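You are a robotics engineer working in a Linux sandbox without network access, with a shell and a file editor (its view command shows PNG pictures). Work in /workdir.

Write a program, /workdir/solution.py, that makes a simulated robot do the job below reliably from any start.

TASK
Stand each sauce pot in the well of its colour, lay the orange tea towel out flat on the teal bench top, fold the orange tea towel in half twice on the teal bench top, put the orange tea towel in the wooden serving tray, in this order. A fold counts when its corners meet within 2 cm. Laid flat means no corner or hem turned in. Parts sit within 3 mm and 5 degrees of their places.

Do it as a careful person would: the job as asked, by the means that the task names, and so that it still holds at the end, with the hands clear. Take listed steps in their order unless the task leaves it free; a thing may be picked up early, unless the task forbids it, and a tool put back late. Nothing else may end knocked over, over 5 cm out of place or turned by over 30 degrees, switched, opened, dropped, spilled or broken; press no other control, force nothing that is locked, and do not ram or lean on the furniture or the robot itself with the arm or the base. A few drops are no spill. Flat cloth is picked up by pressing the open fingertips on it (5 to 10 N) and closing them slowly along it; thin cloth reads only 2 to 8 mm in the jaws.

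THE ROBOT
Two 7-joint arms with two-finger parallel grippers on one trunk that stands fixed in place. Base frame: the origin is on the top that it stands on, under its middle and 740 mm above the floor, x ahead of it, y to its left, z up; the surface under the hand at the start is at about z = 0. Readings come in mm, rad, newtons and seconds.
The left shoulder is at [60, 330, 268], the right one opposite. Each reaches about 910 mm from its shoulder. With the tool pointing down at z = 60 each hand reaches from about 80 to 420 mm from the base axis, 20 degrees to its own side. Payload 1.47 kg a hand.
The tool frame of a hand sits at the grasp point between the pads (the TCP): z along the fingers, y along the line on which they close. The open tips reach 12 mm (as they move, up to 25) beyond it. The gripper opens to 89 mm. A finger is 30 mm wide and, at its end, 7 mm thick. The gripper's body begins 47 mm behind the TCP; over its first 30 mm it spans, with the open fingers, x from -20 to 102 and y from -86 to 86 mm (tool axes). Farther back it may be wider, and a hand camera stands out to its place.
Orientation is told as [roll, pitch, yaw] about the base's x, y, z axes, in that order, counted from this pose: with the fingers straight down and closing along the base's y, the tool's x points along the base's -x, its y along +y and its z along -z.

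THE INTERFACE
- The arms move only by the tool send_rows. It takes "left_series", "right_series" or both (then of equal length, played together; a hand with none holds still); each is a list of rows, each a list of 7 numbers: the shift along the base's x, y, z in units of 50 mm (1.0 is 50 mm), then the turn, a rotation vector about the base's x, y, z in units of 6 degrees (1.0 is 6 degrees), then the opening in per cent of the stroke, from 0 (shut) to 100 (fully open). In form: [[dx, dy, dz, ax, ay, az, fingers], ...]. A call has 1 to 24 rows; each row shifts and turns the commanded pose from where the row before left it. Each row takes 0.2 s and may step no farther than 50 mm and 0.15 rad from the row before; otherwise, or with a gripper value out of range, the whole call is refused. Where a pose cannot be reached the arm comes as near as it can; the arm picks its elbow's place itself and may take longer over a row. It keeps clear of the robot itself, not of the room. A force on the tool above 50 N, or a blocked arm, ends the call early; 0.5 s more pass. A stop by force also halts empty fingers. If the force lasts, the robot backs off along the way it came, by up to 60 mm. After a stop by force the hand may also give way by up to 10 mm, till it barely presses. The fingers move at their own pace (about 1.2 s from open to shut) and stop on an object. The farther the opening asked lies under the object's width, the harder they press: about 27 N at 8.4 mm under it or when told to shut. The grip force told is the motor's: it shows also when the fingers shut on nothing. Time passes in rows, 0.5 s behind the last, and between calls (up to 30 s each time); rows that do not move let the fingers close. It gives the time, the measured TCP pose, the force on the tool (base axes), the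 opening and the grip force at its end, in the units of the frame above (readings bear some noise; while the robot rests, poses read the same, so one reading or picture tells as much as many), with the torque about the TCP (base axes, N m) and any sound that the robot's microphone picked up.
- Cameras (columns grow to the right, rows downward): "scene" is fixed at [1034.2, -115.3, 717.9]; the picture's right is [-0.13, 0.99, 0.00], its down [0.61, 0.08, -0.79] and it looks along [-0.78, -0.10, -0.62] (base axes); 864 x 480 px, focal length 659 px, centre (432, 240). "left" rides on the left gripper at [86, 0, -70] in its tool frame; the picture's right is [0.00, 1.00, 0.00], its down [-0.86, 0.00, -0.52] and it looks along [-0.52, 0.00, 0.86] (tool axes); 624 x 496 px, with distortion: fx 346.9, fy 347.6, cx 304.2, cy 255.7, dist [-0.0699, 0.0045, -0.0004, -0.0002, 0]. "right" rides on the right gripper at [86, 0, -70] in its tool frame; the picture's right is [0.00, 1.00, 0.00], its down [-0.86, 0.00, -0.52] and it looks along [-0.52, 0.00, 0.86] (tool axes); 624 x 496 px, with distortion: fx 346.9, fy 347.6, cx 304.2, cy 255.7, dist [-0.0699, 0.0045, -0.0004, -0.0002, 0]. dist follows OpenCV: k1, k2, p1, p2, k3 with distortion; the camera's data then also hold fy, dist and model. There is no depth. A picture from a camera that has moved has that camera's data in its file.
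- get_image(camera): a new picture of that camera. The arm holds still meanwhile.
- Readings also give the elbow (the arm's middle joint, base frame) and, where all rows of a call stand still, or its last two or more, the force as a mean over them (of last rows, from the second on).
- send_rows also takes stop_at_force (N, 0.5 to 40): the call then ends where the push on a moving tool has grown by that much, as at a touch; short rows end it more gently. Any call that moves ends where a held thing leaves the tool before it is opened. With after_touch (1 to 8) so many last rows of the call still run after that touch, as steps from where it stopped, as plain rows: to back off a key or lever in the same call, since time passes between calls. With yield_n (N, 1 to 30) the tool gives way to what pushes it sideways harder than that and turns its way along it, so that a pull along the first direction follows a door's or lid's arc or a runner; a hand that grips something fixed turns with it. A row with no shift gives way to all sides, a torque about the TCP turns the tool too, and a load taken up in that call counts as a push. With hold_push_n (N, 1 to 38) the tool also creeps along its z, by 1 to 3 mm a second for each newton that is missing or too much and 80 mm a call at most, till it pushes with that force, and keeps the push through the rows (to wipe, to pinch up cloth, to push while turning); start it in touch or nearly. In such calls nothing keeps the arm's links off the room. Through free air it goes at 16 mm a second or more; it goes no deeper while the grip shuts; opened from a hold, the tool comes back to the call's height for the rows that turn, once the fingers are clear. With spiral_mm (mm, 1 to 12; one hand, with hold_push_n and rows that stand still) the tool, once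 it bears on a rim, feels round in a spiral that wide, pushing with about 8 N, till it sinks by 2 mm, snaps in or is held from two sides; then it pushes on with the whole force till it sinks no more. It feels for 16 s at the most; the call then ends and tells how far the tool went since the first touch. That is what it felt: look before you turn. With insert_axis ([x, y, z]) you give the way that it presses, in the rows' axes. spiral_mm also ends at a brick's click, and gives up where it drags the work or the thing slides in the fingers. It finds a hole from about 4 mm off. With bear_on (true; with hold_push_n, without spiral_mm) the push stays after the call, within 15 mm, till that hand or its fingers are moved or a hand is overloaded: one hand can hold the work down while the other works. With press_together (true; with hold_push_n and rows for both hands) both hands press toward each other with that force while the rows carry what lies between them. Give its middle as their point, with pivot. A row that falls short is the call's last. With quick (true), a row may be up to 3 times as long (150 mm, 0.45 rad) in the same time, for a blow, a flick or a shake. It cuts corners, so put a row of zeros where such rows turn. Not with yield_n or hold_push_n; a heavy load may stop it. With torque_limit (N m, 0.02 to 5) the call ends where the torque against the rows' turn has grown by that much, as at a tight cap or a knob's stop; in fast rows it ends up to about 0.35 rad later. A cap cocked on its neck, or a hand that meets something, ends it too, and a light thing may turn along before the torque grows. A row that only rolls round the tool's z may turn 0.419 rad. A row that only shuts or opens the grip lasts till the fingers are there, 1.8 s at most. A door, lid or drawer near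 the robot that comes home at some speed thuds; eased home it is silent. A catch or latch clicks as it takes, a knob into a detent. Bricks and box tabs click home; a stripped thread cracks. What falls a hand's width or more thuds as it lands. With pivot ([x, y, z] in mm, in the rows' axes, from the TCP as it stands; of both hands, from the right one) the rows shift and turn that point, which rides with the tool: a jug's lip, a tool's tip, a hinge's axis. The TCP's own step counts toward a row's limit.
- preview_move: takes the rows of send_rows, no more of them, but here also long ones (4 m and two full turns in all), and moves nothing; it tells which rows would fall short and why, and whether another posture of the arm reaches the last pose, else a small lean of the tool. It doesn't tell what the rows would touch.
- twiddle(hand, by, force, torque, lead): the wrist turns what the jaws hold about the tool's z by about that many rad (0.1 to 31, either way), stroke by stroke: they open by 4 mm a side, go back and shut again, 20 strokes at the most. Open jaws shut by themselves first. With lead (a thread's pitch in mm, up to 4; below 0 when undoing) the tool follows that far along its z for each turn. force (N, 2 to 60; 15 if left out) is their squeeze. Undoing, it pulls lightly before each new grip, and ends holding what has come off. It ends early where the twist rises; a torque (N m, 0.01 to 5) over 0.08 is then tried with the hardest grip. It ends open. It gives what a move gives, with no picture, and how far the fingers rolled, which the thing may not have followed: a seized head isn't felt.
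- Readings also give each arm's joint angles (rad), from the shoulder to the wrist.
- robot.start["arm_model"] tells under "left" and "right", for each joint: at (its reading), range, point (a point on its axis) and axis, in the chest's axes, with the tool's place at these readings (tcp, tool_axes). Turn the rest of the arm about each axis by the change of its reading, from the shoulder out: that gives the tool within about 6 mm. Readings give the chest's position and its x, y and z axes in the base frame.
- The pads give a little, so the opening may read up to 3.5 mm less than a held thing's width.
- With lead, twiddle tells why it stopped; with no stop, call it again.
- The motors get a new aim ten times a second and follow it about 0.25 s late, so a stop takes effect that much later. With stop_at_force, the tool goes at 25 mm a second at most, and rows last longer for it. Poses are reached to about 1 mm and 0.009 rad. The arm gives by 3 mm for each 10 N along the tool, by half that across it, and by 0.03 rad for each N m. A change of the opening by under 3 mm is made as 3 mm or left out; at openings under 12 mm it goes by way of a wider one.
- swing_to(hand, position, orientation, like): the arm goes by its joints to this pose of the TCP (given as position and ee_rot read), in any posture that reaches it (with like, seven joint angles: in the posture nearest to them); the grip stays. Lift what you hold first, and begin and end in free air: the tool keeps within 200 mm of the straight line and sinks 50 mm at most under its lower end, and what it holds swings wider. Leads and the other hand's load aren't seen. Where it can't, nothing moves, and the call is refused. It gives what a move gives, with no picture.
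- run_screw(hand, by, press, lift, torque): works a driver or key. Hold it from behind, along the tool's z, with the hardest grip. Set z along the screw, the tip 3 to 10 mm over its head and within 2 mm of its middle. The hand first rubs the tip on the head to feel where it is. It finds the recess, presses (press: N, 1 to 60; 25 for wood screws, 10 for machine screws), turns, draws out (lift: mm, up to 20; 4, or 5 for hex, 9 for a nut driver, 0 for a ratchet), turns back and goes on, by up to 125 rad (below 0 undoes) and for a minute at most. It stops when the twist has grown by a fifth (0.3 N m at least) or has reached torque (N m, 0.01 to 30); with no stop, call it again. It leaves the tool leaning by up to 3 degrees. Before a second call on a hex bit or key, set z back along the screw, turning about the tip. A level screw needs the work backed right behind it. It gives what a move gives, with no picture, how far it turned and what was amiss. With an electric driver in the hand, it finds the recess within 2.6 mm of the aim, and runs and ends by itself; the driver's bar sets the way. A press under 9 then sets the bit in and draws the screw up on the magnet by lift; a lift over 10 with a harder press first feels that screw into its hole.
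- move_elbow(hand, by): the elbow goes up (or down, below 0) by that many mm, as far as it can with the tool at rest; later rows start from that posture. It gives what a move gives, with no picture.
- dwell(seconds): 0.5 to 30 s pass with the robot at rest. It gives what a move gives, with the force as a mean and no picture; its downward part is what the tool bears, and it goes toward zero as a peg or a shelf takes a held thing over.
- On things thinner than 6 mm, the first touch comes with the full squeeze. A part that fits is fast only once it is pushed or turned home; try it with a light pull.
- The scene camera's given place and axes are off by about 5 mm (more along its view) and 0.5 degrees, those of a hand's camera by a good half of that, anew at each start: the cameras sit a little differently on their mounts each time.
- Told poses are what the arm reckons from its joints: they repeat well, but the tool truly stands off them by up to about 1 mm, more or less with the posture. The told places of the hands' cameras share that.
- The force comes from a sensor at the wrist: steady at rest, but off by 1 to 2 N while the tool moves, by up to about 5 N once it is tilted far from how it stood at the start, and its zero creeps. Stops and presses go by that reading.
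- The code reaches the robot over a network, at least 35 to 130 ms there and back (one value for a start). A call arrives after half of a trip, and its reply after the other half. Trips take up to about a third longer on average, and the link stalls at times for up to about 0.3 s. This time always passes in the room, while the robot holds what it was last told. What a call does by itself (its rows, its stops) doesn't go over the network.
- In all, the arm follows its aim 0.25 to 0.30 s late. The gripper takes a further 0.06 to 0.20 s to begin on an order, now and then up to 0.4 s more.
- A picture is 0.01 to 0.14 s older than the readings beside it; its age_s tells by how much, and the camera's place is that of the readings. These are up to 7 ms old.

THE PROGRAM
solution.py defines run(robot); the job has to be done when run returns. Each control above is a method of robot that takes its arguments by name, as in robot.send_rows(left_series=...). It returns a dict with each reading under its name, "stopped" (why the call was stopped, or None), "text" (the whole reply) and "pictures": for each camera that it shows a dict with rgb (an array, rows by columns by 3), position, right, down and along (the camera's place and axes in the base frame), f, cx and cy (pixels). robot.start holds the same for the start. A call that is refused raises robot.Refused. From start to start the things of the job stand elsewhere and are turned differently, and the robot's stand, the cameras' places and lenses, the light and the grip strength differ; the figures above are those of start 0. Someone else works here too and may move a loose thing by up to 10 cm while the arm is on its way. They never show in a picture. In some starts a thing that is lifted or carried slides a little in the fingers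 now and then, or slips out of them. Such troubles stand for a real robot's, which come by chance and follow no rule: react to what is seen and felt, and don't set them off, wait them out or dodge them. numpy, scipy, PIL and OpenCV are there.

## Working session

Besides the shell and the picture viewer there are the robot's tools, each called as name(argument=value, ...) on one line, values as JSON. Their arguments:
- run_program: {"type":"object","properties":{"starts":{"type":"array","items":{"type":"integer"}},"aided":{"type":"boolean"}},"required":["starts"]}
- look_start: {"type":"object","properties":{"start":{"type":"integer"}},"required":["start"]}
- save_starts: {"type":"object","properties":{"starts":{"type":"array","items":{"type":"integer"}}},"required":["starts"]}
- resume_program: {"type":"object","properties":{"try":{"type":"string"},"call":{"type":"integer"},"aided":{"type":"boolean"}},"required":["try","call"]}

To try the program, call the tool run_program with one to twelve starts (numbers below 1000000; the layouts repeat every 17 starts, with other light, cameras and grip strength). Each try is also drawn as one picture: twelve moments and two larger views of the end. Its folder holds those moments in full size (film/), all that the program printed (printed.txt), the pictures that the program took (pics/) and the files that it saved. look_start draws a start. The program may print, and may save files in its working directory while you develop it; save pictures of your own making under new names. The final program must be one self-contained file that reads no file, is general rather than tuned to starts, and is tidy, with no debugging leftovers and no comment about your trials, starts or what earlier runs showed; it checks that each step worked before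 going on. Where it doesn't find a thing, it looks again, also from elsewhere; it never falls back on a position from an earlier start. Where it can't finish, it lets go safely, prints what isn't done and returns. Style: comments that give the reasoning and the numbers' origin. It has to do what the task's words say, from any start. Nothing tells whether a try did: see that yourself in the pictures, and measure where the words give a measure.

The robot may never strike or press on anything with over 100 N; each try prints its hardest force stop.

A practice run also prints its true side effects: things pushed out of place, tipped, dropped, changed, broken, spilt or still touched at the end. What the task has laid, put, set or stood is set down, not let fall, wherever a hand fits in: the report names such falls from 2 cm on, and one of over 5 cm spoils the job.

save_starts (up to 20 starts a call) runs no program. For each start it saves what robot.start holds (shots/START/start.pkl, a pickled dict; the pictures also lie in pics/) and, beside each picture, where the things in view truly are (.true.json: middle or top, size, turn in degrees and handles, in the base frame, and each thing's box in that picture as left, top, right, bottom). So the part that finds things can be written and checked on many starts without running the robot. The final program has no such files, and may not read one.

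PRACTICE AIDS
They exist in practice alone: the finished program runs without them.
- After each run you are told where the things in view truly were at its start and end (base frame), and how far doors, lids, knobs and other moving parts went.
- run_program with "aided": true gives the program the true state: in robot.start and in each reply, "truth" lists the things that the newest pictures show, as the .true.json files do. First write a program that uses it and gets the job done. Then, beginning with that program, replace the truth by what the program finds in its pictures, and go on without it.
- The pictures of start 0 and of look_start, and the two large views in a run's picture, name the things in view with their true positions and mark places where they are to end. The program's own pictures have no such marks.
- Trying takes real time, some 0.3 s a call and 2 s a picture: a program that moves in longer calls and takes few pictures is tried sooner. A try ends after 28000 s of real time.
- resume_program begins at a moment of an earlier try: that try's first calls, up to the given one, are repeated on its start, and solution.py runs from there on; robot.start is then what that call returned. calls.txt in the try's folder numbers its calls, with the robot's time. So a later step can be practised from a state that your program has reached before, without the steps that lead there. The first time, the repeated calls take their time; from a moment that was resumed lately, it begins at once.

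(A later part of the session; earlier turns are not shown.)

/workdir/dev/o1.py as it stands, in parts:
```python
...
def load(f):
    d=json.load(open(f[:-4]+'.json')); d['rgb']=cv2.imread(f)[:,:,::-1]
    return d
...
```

```bash
cd /workdir; cat dev/p3_pots.py
```

```text
# --------------------------------------------------------------- the survey

SURE = 0.8   # pots score 0.85 or more, other patches 0.72 or less


class Survey(Room):
    """Finds the bench and the things on it, and how the hands' cameras are mounted."""

    def __init__(self, robot):
        super().__init__(robot)
        self.well_colours = None
        self.doubted = set()   # the colours of pots that may have toppled

    @property
    def wells(self):
        return dict(zip(self.well_colours, self.tray.wells))

    def stands(self, colour):
        return colour in self.pots and dist(self.pots[colour][0], self.wells[colour]) < 5

    def set_tray(self, tray):
        """The pots that stand in their wells go where the tray goes."""
        standing = [c for c in COLOURS if self.well_colours and self.stands(c)]
        self.tray = tray
        self.pots.update({c: (self.wells[c], FLOOR_Z) for c in standing})

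    def overviews(self, back=False):
        """Pictures of the whole bench from 500 mm up, each hand sweeping its half;
        with `back`, from other places, which show what lies behind the arms' feet."""
        stations = ([(400, 50, 175, 14), (400, 330, 180, 14), (410, 400, 180, -12), (330, 570, 195, 14)] if not back else
                    [(260, 70, 150, 0), (470, 200, 180, -10), (140, 640, 235, 0)])
        views = []
        self.gap = dict.fromkeys(HANDS, STROKE)
        for pair in zip(stations, stations[::-1]):
            goals = {h: Pose((x, side * y, 430), side * yaw, (lean, 0))
                     for h, side, (x, y, yaw, lean) in zip(HANDS, (1, -1), pair)}
            ways = {h: self.route(h, self.pose(h), goals[h]) for h in HANDS}
            for hand in HANDS:
                self.prepare(hand, ways[hand])
            self.move(ways)
            views += [self.look(h) for h in HANDS]
        return views

    def survey(self):
        """Looks for everything afresh; where something is missing, from other places too."""
        if self.bench is None:
            # The arms may start with the wrist near its stop, so they first swing to a
            # plain posture, the one farther out first so that the other finds room.
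            for hand in sorted(HANDS, key=lambda h: -self.pose(h).p[1] * self.shoulder[h][1]):
                self.swing(hand, Pose((400, self.shoulder[hand][1], 430), 180, (14, 0)))
        else:
            for hand in sorted(HANDS, key=lambda h: self.pose(h).p[1] * self.shoulder[h][1]):
                self.park(hand)
        views, tray = [], None
        for back in (False, True):
            views += self.overviews(back)
            bench = find_bench(views) if self.bench is None else self.bench
            tray = None if bench is None else find_tray(views, bench)
            if tray is None:
                continue
            # This search is good to 8 mm; a closer measure within that still holds.
            if self.tray is None or np.abs(tray.footprint - self.tray.footprint).max() > 12:
                self.set_tray(tray)
            self.bench = bench
            self.heap = find_heap(views, bench, self.tray)
            self.note_pots(views)
            if self.heap and len(self.pots) == len(COLOURS):
                break
        LOG("survey", self.now["time"], self.bench, tray and (tray.middle, tray.yaw), self.heap, list(self.pots.items()))
        if tray is None:
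            raise GiveUp("the tray was not found")

    def bench_places(self, step):
        places = Grid(self.bench.min(axis=0), self.bench.max(axis=0), step).xy.reshape(-1, 2)
        return places[depth_in(self.bench, places) > 0]

    def note_pots(self, views):
        places = self.bench_places(4.0)
        in_tray = depth_in(self.tray.footprint, places) > 0
        for colour in COLOURS:
            if self.well_colours and self.stands(colour):
                continue
            self.pots.pop(colour, None)
            for region, foot in ((places[~in_tray], 0.0), (places[in_tray], FLOOR_Z)):
                found = [f for f in (find_pot(v, colour, region, foot) for v in views) if f[0] > SURE]
                if found and colour not in self.pots:
                    best = max(found, key=lambda f: f[0])[1]
                    self.pots[colour] = np.median([p for _, p in found if dist(p, best) < 20], axis=0), foot
            if self.well_colours and colour not in self.pots:
                grid = Grid(self.bench.min(axis=0), self.bench.max(axis=0), 4.0)
                patch = ndimage.uniform_filter(grid.share(views, colour, POT_RADIUS) * self.only_pot(colour, grid.xy), 7)
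                if patch.max() > 0.25:
                    self.note_pot(colour, grid.place(np.unravel_index(patch.argmax(), patch.shape)))
                    self.doubted.add(colour)

    def note_pot(self, colour, place):
        self.pots[colour] = place, FLOOR_Z * (depth_in(self.tray.footprint, place) > 0)

    def only_pot(self, colour, places):
        """Where this colour can only be its pot's: off its well, the other pots' labels and
        the robot's white feet."""
        posts = self.posts((colour, "towel"))
        posts = np.r_[posts[posts[:, 3] == 0, :3], [(*self.wells[colour], RIM_RADIUS + 2)]]
        aside = np.linalg.norm(places[..., None, :] - posts[:, :2], axis=-1) - posts[:, 2]
        return (aside.min(axis=-1) > 4) & (depth_in(self.bench, places) > 0)

    def shape_in(self, view, colour):
        return view and pot_shape(view, colour, *self.pots[colour], lambda places: self.only_pot(colour, places))

    def inspect(self, colour):
        """Looks straight down on a pot till two looks agree, since it may still be rolling.
        Returns the direction of its lid if it lies, else None."""
        for hand in sorted(HANDS, key=lambda h: abs(dist(self.pots[colour][0], self.shoulder[h][:2]) - 330)):
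            for _ in range(4):
                old = self.pots[colour][0]
                shape = self.shape_in(self.look_at(hand, at(old, POT_RADIUS), 220, leans=(-18, 0, -40, 20)), colour)
                LOG("inspect", colour, hand, old, shape, TRUE(self, colour), self.now["time"])
                if not shape:
                    break
                self.note_pot(colour, shape[0])
                if dist(shape[0], old) < 3:
                    return shape[1]
        return None

    def sightings(self, hand, target, find):
        """What `find` makes of up to three close pictures, the hand turned three ways."""
        sides = [(-80, -55, -110), (0, 25, -25), (80, 55, 110)]
        if self.twist(hand, self.pose(hand)) > 0:
            sides.reverse()
        views = (self.look_at(hand, target, 235, twists) for twists in sides)
        found = [(view, find(view)) for view in views if view is not None]
        return [(view, places) for view, places in found if places is not None]

    def calibrate_on_wells(self, hand):
        """Finds this hand's camera mount, and with it the wells to half a millimetre."""
        def rims(view):
            places, scores = find_rims(view, self.tray)
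            return places if scores.min() > 0.05 else None

        seen = self.sightings(hand, at(self.tray.wells.mean(axis=0), RIM_Z), rims)
        if len(seen) < 2:
            return False
        mount, x, misfit = fit_mount(seen, RIM_Z, lambda x: Tray(x[:2], x[2]).wells,
                                     np.r_[self.tray.middle, self.tray.yaw])
        LOG("mount wells", hand, len(seen), mount, misfit)
        if misfit > 1.5:
            return False
        self.mount[hand], self.tray = mount, Tray(x[:2], x[2])
        votes = sum(rim_votes(*sighting) for sighting in seen)
        self.well_colours = [COLOURS[k] for k in optimize.linear_sum_assignment(-votes)[1]]
        return True

    def calibrate_on_pot(self, hand, colour):
        old, foot = self.pots[colour]

        def lid(view):
            score, place = find_pot(view, colour, square(old, 20), foot)
            return place[None] if score > SURE else None

        seen = self.sightings(hand, at(old, foot + POT_HEIGHT), lid)
        if len(seen) < 2:
            return False
        mount, place, misfit = fit_mount(seen, foot + POT_HEIGHT, lambda x: x[None], old)
        LOG("mount pot", hand, len(seen), mount, misfit)
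        if misfit > 1.5:
            return False
        self.mount[hand], self.pots[colour] = mount, (place, foot)
        return True

    def calibrate(self):
        """The wells are the best marks; a hand that is too far from them uses a pot."""
        first = self.nearer_hand(self.tray.wells.mean(axis=0))
        for _ in range(3):
            if self.calibrate_on_wells(first):
                break
            self.survey()
        else:
            raise GiveUp("the wells were not found")
        hand = other(first)
        foot = self.shoulder[hand][:2]
        if dist(self.tray.wells.mean(axis=0), foot) > 620 or not self.calibrate_on_wells(hand):
            handy = sorted(self.pots, key=lambda c: abs(dist(self.pots[c][0], foot) - 380))
            any(self.calibrate_on_pot(hand, colour) for colour in handy[:2])


# ------------------------------------------------------------------ the pots

POT_GAP, RELEASE_GAP = 56.0, 45.0   # 10 mm a side to take a pot, 5 mm to let it go
GRASP_Z = 46.0                      # the pads' middle over the pot's foot: above the tray's wall


def pot_pose(place, foot, yaw, lean):
    """The hand round a pot; the pads' middle lies 10 mm beyond the TCP. The hand leans
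    only about the line on which it closes, so the pads stay upright."""
    pose = Pose(np.zeros(3), yaw, (lean, 0))
    return pose.to(at(place, foot + GRASP_Z) - 10 * pose.axes[:, 2])


def lying_pose(place, foot, lid, turn, lean):
    """The hand round a lying pot, turned so far from its lid's direction: across it at the
    same spot as on a standing one, or over its ends. With the pads' middle 23 mm up,
    the tips' corners stay 3 mm off the bench."""
    pose = Pose(np.zeros(3), lid + turn, (lean, 0))
    along = 0.0 if turn % 180 else GRASP_Z - POT_HEIGHT / 2
    return pose.to(at(place + along * direction(lid), foot + 23) - 10 * pose.axes[:, 2])


def pot_points(lean):
    """The foot of a held pot, in the tool frame."""
    pose = pot_pose(np.zeros(2), 0.0, 0.0, lean)
    return (at(POT_RADIUS * direction(np.arange(0.0, 360.0, 45.0)), 0.0) - pose.p) @ pose.axes


class PotJob(Survey):
    """Stands the pots in their wells."""

    def __init__(self, robot):
        super().__init__(robot)
        self.failed = set()   # (colour, hand, lean) with which the arm did not get through

    def strain(self, hand, colour, pose, gap):
        """The cost of having the hand round the pot in this pose; infinite if it cannot be."""
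        above = self.approach(pose)
        if not (self.in_reach(hand, pose) and self.in_reach(hand, above)):
            return np.inf
        room = min(self.clearance(p, gap, (colour, "towel")) for p in (pose, pose.toward(above, 0.5), above))
        # The robot lets a hand near the other arm's foot or behind the mast only in some postures.
        cramped = (max(0.0, 200 - dist(pose.p[:2], self.shoulder[other(hand)][:2]))
                   + max(0.0, 130 - pose.p[0]) * (pose.p[1] * self.shoulder[hand][1] < 0)) / 12
        return abs(self.twist(hand, pose)) / 60 + 25 / min(room, 25) + cramped if room > 3 else np.inf

    def holds(self, hand, colour, place, foot, lean, gap):
        """The best ways, with their costs, to have the hand round the pot standing at this place."""
        poses = [pot_pose(place, foot, self.bearing(hand, place) + 180 + twist, lean) for twist in range(-150, 151, 10)]
        options = sorted(((self.strain(hand, colour, pose, gap), pose) for pose in poses), key=lambda o: o[0])
        return [option for option in options[:8:3] if option[0] < np.inf]

    @staticmethod
    def approach(pose):
        return pose.moved(-75 * pose.axes[:, 2])

    def plan(self, colour, place, foot):
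        """Finds a hand and its poses to take the pot from where it stands to the place."""
        plans = []
        for hand, lean in itertools.product(HANDS, (0, 15, -15, 30, -30, 42, -42)):
            takes = self.holds(hand, colour, *self.pots[colour], lean, POT_GAP)
            sets = self.holds(hand, colour, place, foot, lean, RELEASE_GAP) if takes else []
            cost = abs(lean) / 8 + 10 * ((colour, hand, lean) in self.failed)
            plans += [(cost + a + b + max(self.stretch(hand, p) for p in (take, put)) / 300, hand, take, put)
                      for a, take in takes for b, put in sets]
        for _, hand, take, put in sorted(plans, key=lambda p: p[0])[:40]:
            if (self.clear_route(hand, self.pose(hand), self.approach(take), POT_GAP, self.load[hand])
                    and self.clear_route(hand, take.moved(25 * UP), put.moved(30 * UP), 35,
                                         pot_points(take.lean[0]), (colour,))):
                return hand, take, put
        return None

    def free_spots(self, colour, hand):
        """Some spots for a pot, on its way to its well, where this hand has room all round."""
        start, well = self.pots[colour][0], self.wells[colour]
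        spots = [p for p in self.bench_places(30.0)
                 if 270 < dist(p, self.shoulder[hand][:2]) < 540 and dist(p, start) > 60 and p[0] > 170
                 and depth_in(self.bench, p) > 70 and self.room_at(at(p, 10)[None], (colour,)) > 55]
        return sorted(spots, key=lambda p: dist(p, start) + 0.5 * dist(p, well))[:80:8]

    def relay_plan(self, colour):
        """Where no one grip serves both ends, the pot first goes to a free spot from which
        the hand nearer the well can take it with any lean."""
        for spot in self.free_spots(colour, self.nearer_hand(self.wells[colour])):
            plan = self.plan(colour, spot, 0.0)
            if plan:
                return plan
        raise GiveUp("no way was found to reach the %s pot" % colour)

    def raising_plan(self, colour, lid):
        """A lying pot is taken with the fingers leaning toward its foot, and a quarter turn
        about the line on which they close stands it up. The camera allows 42 degrees of
        lean its way and the box on the hand's back 65. Where there is no room for such a
        grip, the pot is first laid on a free spot, its lid toward the shoulder."""
        raising = [(0, -50, 40), (180, 25, -65), (180, 34, -56)]
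        shifting = [(turn, lean, None) for lean in (0, -15, 15, -30, 30) for turn in (0, 180, 90, 270)]
        hands = sorted(HANDS, key=lambda h: dist(self.pots[colour][0], self.shoulder[h][:2]))
        for (turn, lean, raised), hand in itertools.product(raising + shifting, hands):
            take, gap = lying_pose(*self.pots[colour], lid, turn, lean), 80.0 if turn % 180 else POT_GAP
            if (colour, hand, lean) in self.failed or self.strain(hand, colour, take, gap) > 12:
                continue
            for spot in self.free_spots(colour, hand):
                if raised:
                    puts = self.holds(hand, colour, spot, 0.0, raised, RELEASE_GAP)
                else:
                    poses = [lying_pose(spot, 0.0, self.bearing(hand, spot) + 180 + k, turn, lean) for k in (0, 45, -45)]
                    puts = [(self.strain(hand, colour, pose, gap), pose) for pose in poses]
                for cost, put in puts:
                    if cost < 4 and self.clearance(put, gap) > 10:
                        return hand, take, put, gap
        raise GiveUp("no way was found to stand the %s pot up" % colour)

    def has_pot(self, hand):
        """Gripped across or by its ends; the pads give a little."""
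        return self.gap[hand] == 0 and min(abs(self.opening(hand) + 1 - w) for w in (2 * POT_RADIUS, POT_HEIGHT)) < 4.5

    def fail(self, colour, hand, pose):
        self.failed.add((colour, hand, pose.lean[0]))
        self.doubted.add(colour)

    def hover(self, colour, hand, take, gap):
        """Takes the open hand to just before the pot. Returns a picture from there, since
        the pot may have been moved meanwhile, or None."""
        self.park(other(hand))
        self.gap[hand] = gap
        if self.travel(hand, self.approach(take)):
            return self.look(hand)
        self.fail(colour, hand, take)
        self.park(hand)
        return None

    def grasp(self, colour, hand, take, **options):
        """Grips the pot from there and lifts it a little; tells whether the hand has it."""
        gap, way = self.gap[hand], [take.moved(-45 * take.axes[:, 2]), take]
        del self.pots[colour]
        self.prepare(hand, way + [take.moved(75 * UP)])
        if self.reaches({hand: way}) and not self.move({hand: way}, 25.0, **options):
            self.settle(hand, take)
            self.grip({hand: 0.0})
            if self.has_pot(hand):
                self.move({hand: take.moved(25 * UP)}, 25.0)
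                return True
        self.fail(colour, hand, take)
        self.let_go(hand, gap)
        return False

    def take_pot(self, colour, hand, take):
        """Returns the pose in which the standing pot was gripped, or None."""
        view = self.hover(colour, hand, take, POT_GAP)
        if view is None:
            return None
        old, foot = self.pots[colour]
        # Before an arm's white foot, only the sides of the white pot stand out.
        for span, enough in ((130, SURE), (8, 0.25)):
            score, place = find_pot(view, colour, square(old, span), foot)
            LOG("take", colour, hand, score, place, old, TRUE(self, colour))
            if score > enough:
                break
        else:
            self.fail(colour, hand, take)
            del self.pots[colour]
            return None
        self.pots[colour] = place, foot
        take = pot_pose(place, foot, take.yaw, take.lean[0])
        if dist(place, old) > 15:
            self.doubted.add(colour)
        elif self.grasp(colour, hand, take):
            self.load[hand] = pot_points(take.lean[0])
            return take
        return None

    def raise_pot(self, colour, lid):
        hand, take, put, gap = self.raising_plan(colour, lid)
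        LOG("raise", colour, hand, take.p, take.yaw, take.lean[0], put.p, put.yaw, put.lean[0], gap, self.now["time"])
        view = self.hover(colour, hand, take, gap)
        shape = self.shape_in(view, colour)
        if view is None or shape and dist(shape[0], self.pots[colour][0]) > 8:
            return
        if self.grasp(colour, hand, take, stop_at_force=15.0):
            self.move({hand: take.moved(70 * UP)}, 25.0)
            self.load[hand] = pot_points(put.lean[0]) if put.lean[0] != take.lean[0] else self.load[hand]
            if self.set_down(colour, hand, put, gap):
                self.failed.clear()
            else:
                self.give_back(colour, hand, take, gap)

    def let_go(self, hand, gap=RELEASE_GAP):
        self.grip({hand: gap})
        self.load[hand] = np.zeros((0, 3))
        self.move({hand: self.approach(self.pose(hand))}, 30.0)

    def carry(self, hand, goal):
        return self.travel(hand, goal, 35.0) and self.has_pot(hand)

    def lower(self, hand, goal):
        """Lowers the held pot till it bears; tells how far above the goal the hand is then.
        Brushing a well's wall stays under 10 N."""
        self.move({hand: goal.moved(-1.5 * UP)}, 5.0, stop_at_force=10.0)
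        LOG("lowered", self.pose(hand).p - goal.p, self.force(hand), bool(self.now["stopped"]))
        return self.pose(hand).p[2] - goal.p[2]

    def set_down(self, colour, hand, put, gap=RELEASE_GAP):
        """Sets the held pot on the bench or on the tray's floor and lets it go; tells
        whether it got there."""
        if not self.carry(hand, put.moved(20 * UP)):
            return False
        self.lower(hand, put)
        self.note_pot(colour, (put.p + 10 * put.axes[:, 2])[:2])
        self.let_go(hand, gap)
        return True

    def give_back(self, colour, hand, origin, gap=RELEASE_GAP):
        """After a carry that failed: the way was blocked, the tray has moved or the pot has
        slipped out. If the hand still has it, it goes back to where it was taken."""
        self.fail(colour, hand, origin)
        if not (self.has_pot(hand) and self.set_down(colour, hand, origin, gap)):
            if self.has_pot(hand):
                raise GiveUp("the arm is held up with the %s pot" % colour)
            self.let_go(hand)
        self.survey()

    def sight_well(self, colour, hand, put):
        """Holds the pot so that the camera sees the well just past it, 12 degrees off the
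        fingers' direction. Returns the well's place and how far the pot has slid, or None."""
        well = self.wells[colour]
        hovers = []
        for turn, depth, aside in itertools.product((0, 45, -45, 90, -90), (190.0, 225.0, 260.0), (0.21, 0.1)):
            hover = Pose(put.p, put.yaw + turn, put.lean)
            hover = hover.to(at(well, RIM_Z) - hover.axes @ (86 - aside * depth, 0, depth - 70))
            if hover.p[2] > 138 and self.in_reach(hand, hover):
                hovers.append(hover)
        for hover in hovers[:10:3]:
            if self.carry(hand, hover):
                break
            if not self.has_pot(hand):
                return None
        else:
            LOG("no hover")
            return (well, 0.0) if self.carry(hand, put.moved(70 * UP)) else None
        view, pose = self.look(hand), self.pose(hand)
        rim, score = climb(lambda p: rim_score(view, p), well, 9.0)
        pads = pose.p + 10 * pose.axes[:, 2]
        drop = pot_drop(view, pads[:2], pads[2] - GRASP_Z)
        LOG("rim", colour, rim - well, score, rim_votes(view, rim[None])[0], "drop", drop, pads - (0, 0, 16), TRUE(self, colour))
        if score < 0.05 or COLOURS[rim_votes(view, rim[None]).argmax()] != colour:
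            return None
        self.set_tray(Tray(self.tray.middle + rim - well, self.tray.yaw))
        return rim, drop

    def insert(self, colour, hand, put):
        """Takes the held pot into its well; tells whether it stands there."""
        for _ in range(3):
            sighted = self.sight_well(colour, hand, put)
            if sighted is None:
                return False
            well, drop = sighted
            goal = pot_pose(well, FLOOR_Z, put.yaw, put.lean[0])
            over = goal.moved((24 + drop) * UP)
            way = [goal.moved((70 + drop) * UP), over]
            self.prepare(hand, way + [goal, self.approach(goal)])
            if not self.reaches({hand: way + [goal]}) or self.move({hand: way}, 25.0):
                return False
            self.settle(hand, over)
            # The well is 18 mm deep, so a pot that bears within 8 mm of the floor is in it.
            # One that has slid down in the fingers bears sooner: there the wall is felt for.
            seated = self.lower(hand, goal) <= 8
            if not seated and self.has_pot(hand):
                self.send({hand: [[0.0] * 7] * 4}, hold_push_n=8.0, spiral_mm=5.0, insert_axis=[0, 0, -1])
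                high = self.pose(hand).p[2] - goal.p[2]
                seated = high <= 8 or high - drop <= 8 and "two sides" in self.now["text"]
                LOG("spiral", high, self.now["text"][:200])
            if seated and self.has_pot(hand):
                self.let_go(hand)
                self.pots[colour] = well, FLOOR_Z
                return True
            self.move({hand: self.pose(hand).moved(70 * UP)}, 25.0)
        return False

    def move_pot(self, colour):
        """One step toward the well: upright, to a spot from where it can be reached, or into it."""
        lid = self.inspect(colour) if colour in self.doubted else None
        if lid is not None:
            self.raise_pot(colour, lid)
            return
        plan = self.plan(colour, self.wells[colour], FLOOR_Z)
        hand, take, put = plan or self.relay_plan(colour)
        LOG("plan" if plan else "relay", colour, hand, take.p, take.yaw, take.lean[0], put.p, put.yaw, self.now["time"])
        origin = self.take_pot(colour, hand, take)
        if origin and not (self.insert if plan else self.set_down)(colour, hand, put):
            self.give_back(colour, hand, origin)

    def check_pots(self):
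        """Whether the four lids show in a row at the wells' pitch, which also tells where the
        tray is now. If they do not, even after a survey, the strays are forgotten."""
        for again in (False, True):
            if again:
                self.survey()
            row_middle = self.tray.wells.mean(axis=0)
            view = self.look_at(self.nearer_hand(row_middle), at(row_middle, FLOOR_Z + POT_HEIGHT), 260 + 40 * again)
            found = {c: find_pot(view, c, square(well, 22), FLOOR_Z) for c, well in self.wells.items() if view}
            LOG("check", [(score, place is not None and place - self.wells[c]) for c, (score, place) in found.items()])
            places = {c: place for c, (score, place) in found.items() if score > 0.5}
            if len(places) == len(COLOURS):
                tray = tray_from_rims(np.array(list(places.values())))
                if max(map(dist, tray.wells, places.values())) < 4:
                    self.set_tray(tray)
                    return True
        for colour, well in self.wells.items():
            if colour not in places or dist(places[colour], well) > 10:
                del self.pots[colour]
        return False

    def stand_pots(self):
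        for _ in range(30):   # eight moves at the most if all goes well
            if all(map(self.stands, COLOURS)) and self.check_pots():
                return
            if len(self.pots) < len(COLOURS):
                self.survey()
            todo = [c for c in self.pots if not self.stands(c)]
            if todo:
                # A pot that may have toppled is in the others' way. A well near an arm's foot
                # needs a leaning hand, so it is filled while its neighbours are empty.
                self.move_pot(min(todo, key=lambda c: (c not in self.doubted, min(dist(self.wells[c], s[:2]) for s in self.shoulder.values()))))
            elif len(self.pots) < len(COLOURS):
                break
        raise GiveUp("not in their wells: " + ", ".join(c for c in COLOURS if not self.stands(c)))
```

```bash
cd /workdir; python3 - <<'E'
import json
for k in range(17):
    T={x['name']:x for x in json.load(open(f'/workdir/shots/{k}/pics/000_scene.true.json'))['things']}
    print(k, T.get('teal bench top',{}).get('top'), T['orange tea towel']['centre'], T['serving tray']['top'])
E
```

```text
0 [200.0, -100.0, 0.0] [434.0, -449.0, 29.0] [332.0, 28.0, 6.0]
1 [200.0, 100.0, 0.0] [406.0, -228.0, 25.0] [290.0, 381.0, 6.0]
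2 [200.0, 0.0, 0.0] [449.0, -344.0, 28.0] [311.0, 189.0, 6.0]
3 [200.0, -100.0, 0.0] [377.0, -481.0, 22.0] [293.0, 377.0, 6.0]
4 [200.0, -100.0, 0.0] [409.0, -433.0, 31.0] [313.0, -1.0, 6.0]
5 None [385.0, -144.0, 23.0] [298.0, 389.0, 6.0]
6 [200.0, 0.0, 0.0] [445.0, -333.0, 25.0] [302.0, 175.0, 6.0]
7 None [420.0, -427.0, 23.0] [356.0, 45.0, 6.0]
8 [200.0, -100.0, 0.0] [415.0, -438.0, 26.0] [251.0, 249.0, 6.0]
9 [200.0, 100.0, 0.0] [452.0, -210.0, 26.0] [305.0, 395.0, 6.0]
10 [200.0, -100.0, 0.0] [426.0, -374.0, 24.0] [260.0, 199.0, 6.0]
11 [200.0, 150.0, 0.0] [380.0, -130.0, 28.0] [286.0, 497.0, 6.0]
12 [150.0, 100.0, 0.0] [392.0, -268.0, 23.0] [347.0, 192.0, 6.0]
13 [150.0, -250.0, 0.0] [373.0, -614.0, 25.0] [167.0, 107.0, 6.0]
14 [200.0, -100.0, 0.0] [402.0, -409.0, 29.0] [316.0, 59.0, 6.0]
15 [200.0, 0.0, 0.0] [385.0, -353.0, 28.0] [296.0, 288.0, 6.0]
16 [200.0, 0.0, 0.0] [410.0, -367.0, 30.0] [276.0, 222.0, 6.0]
```

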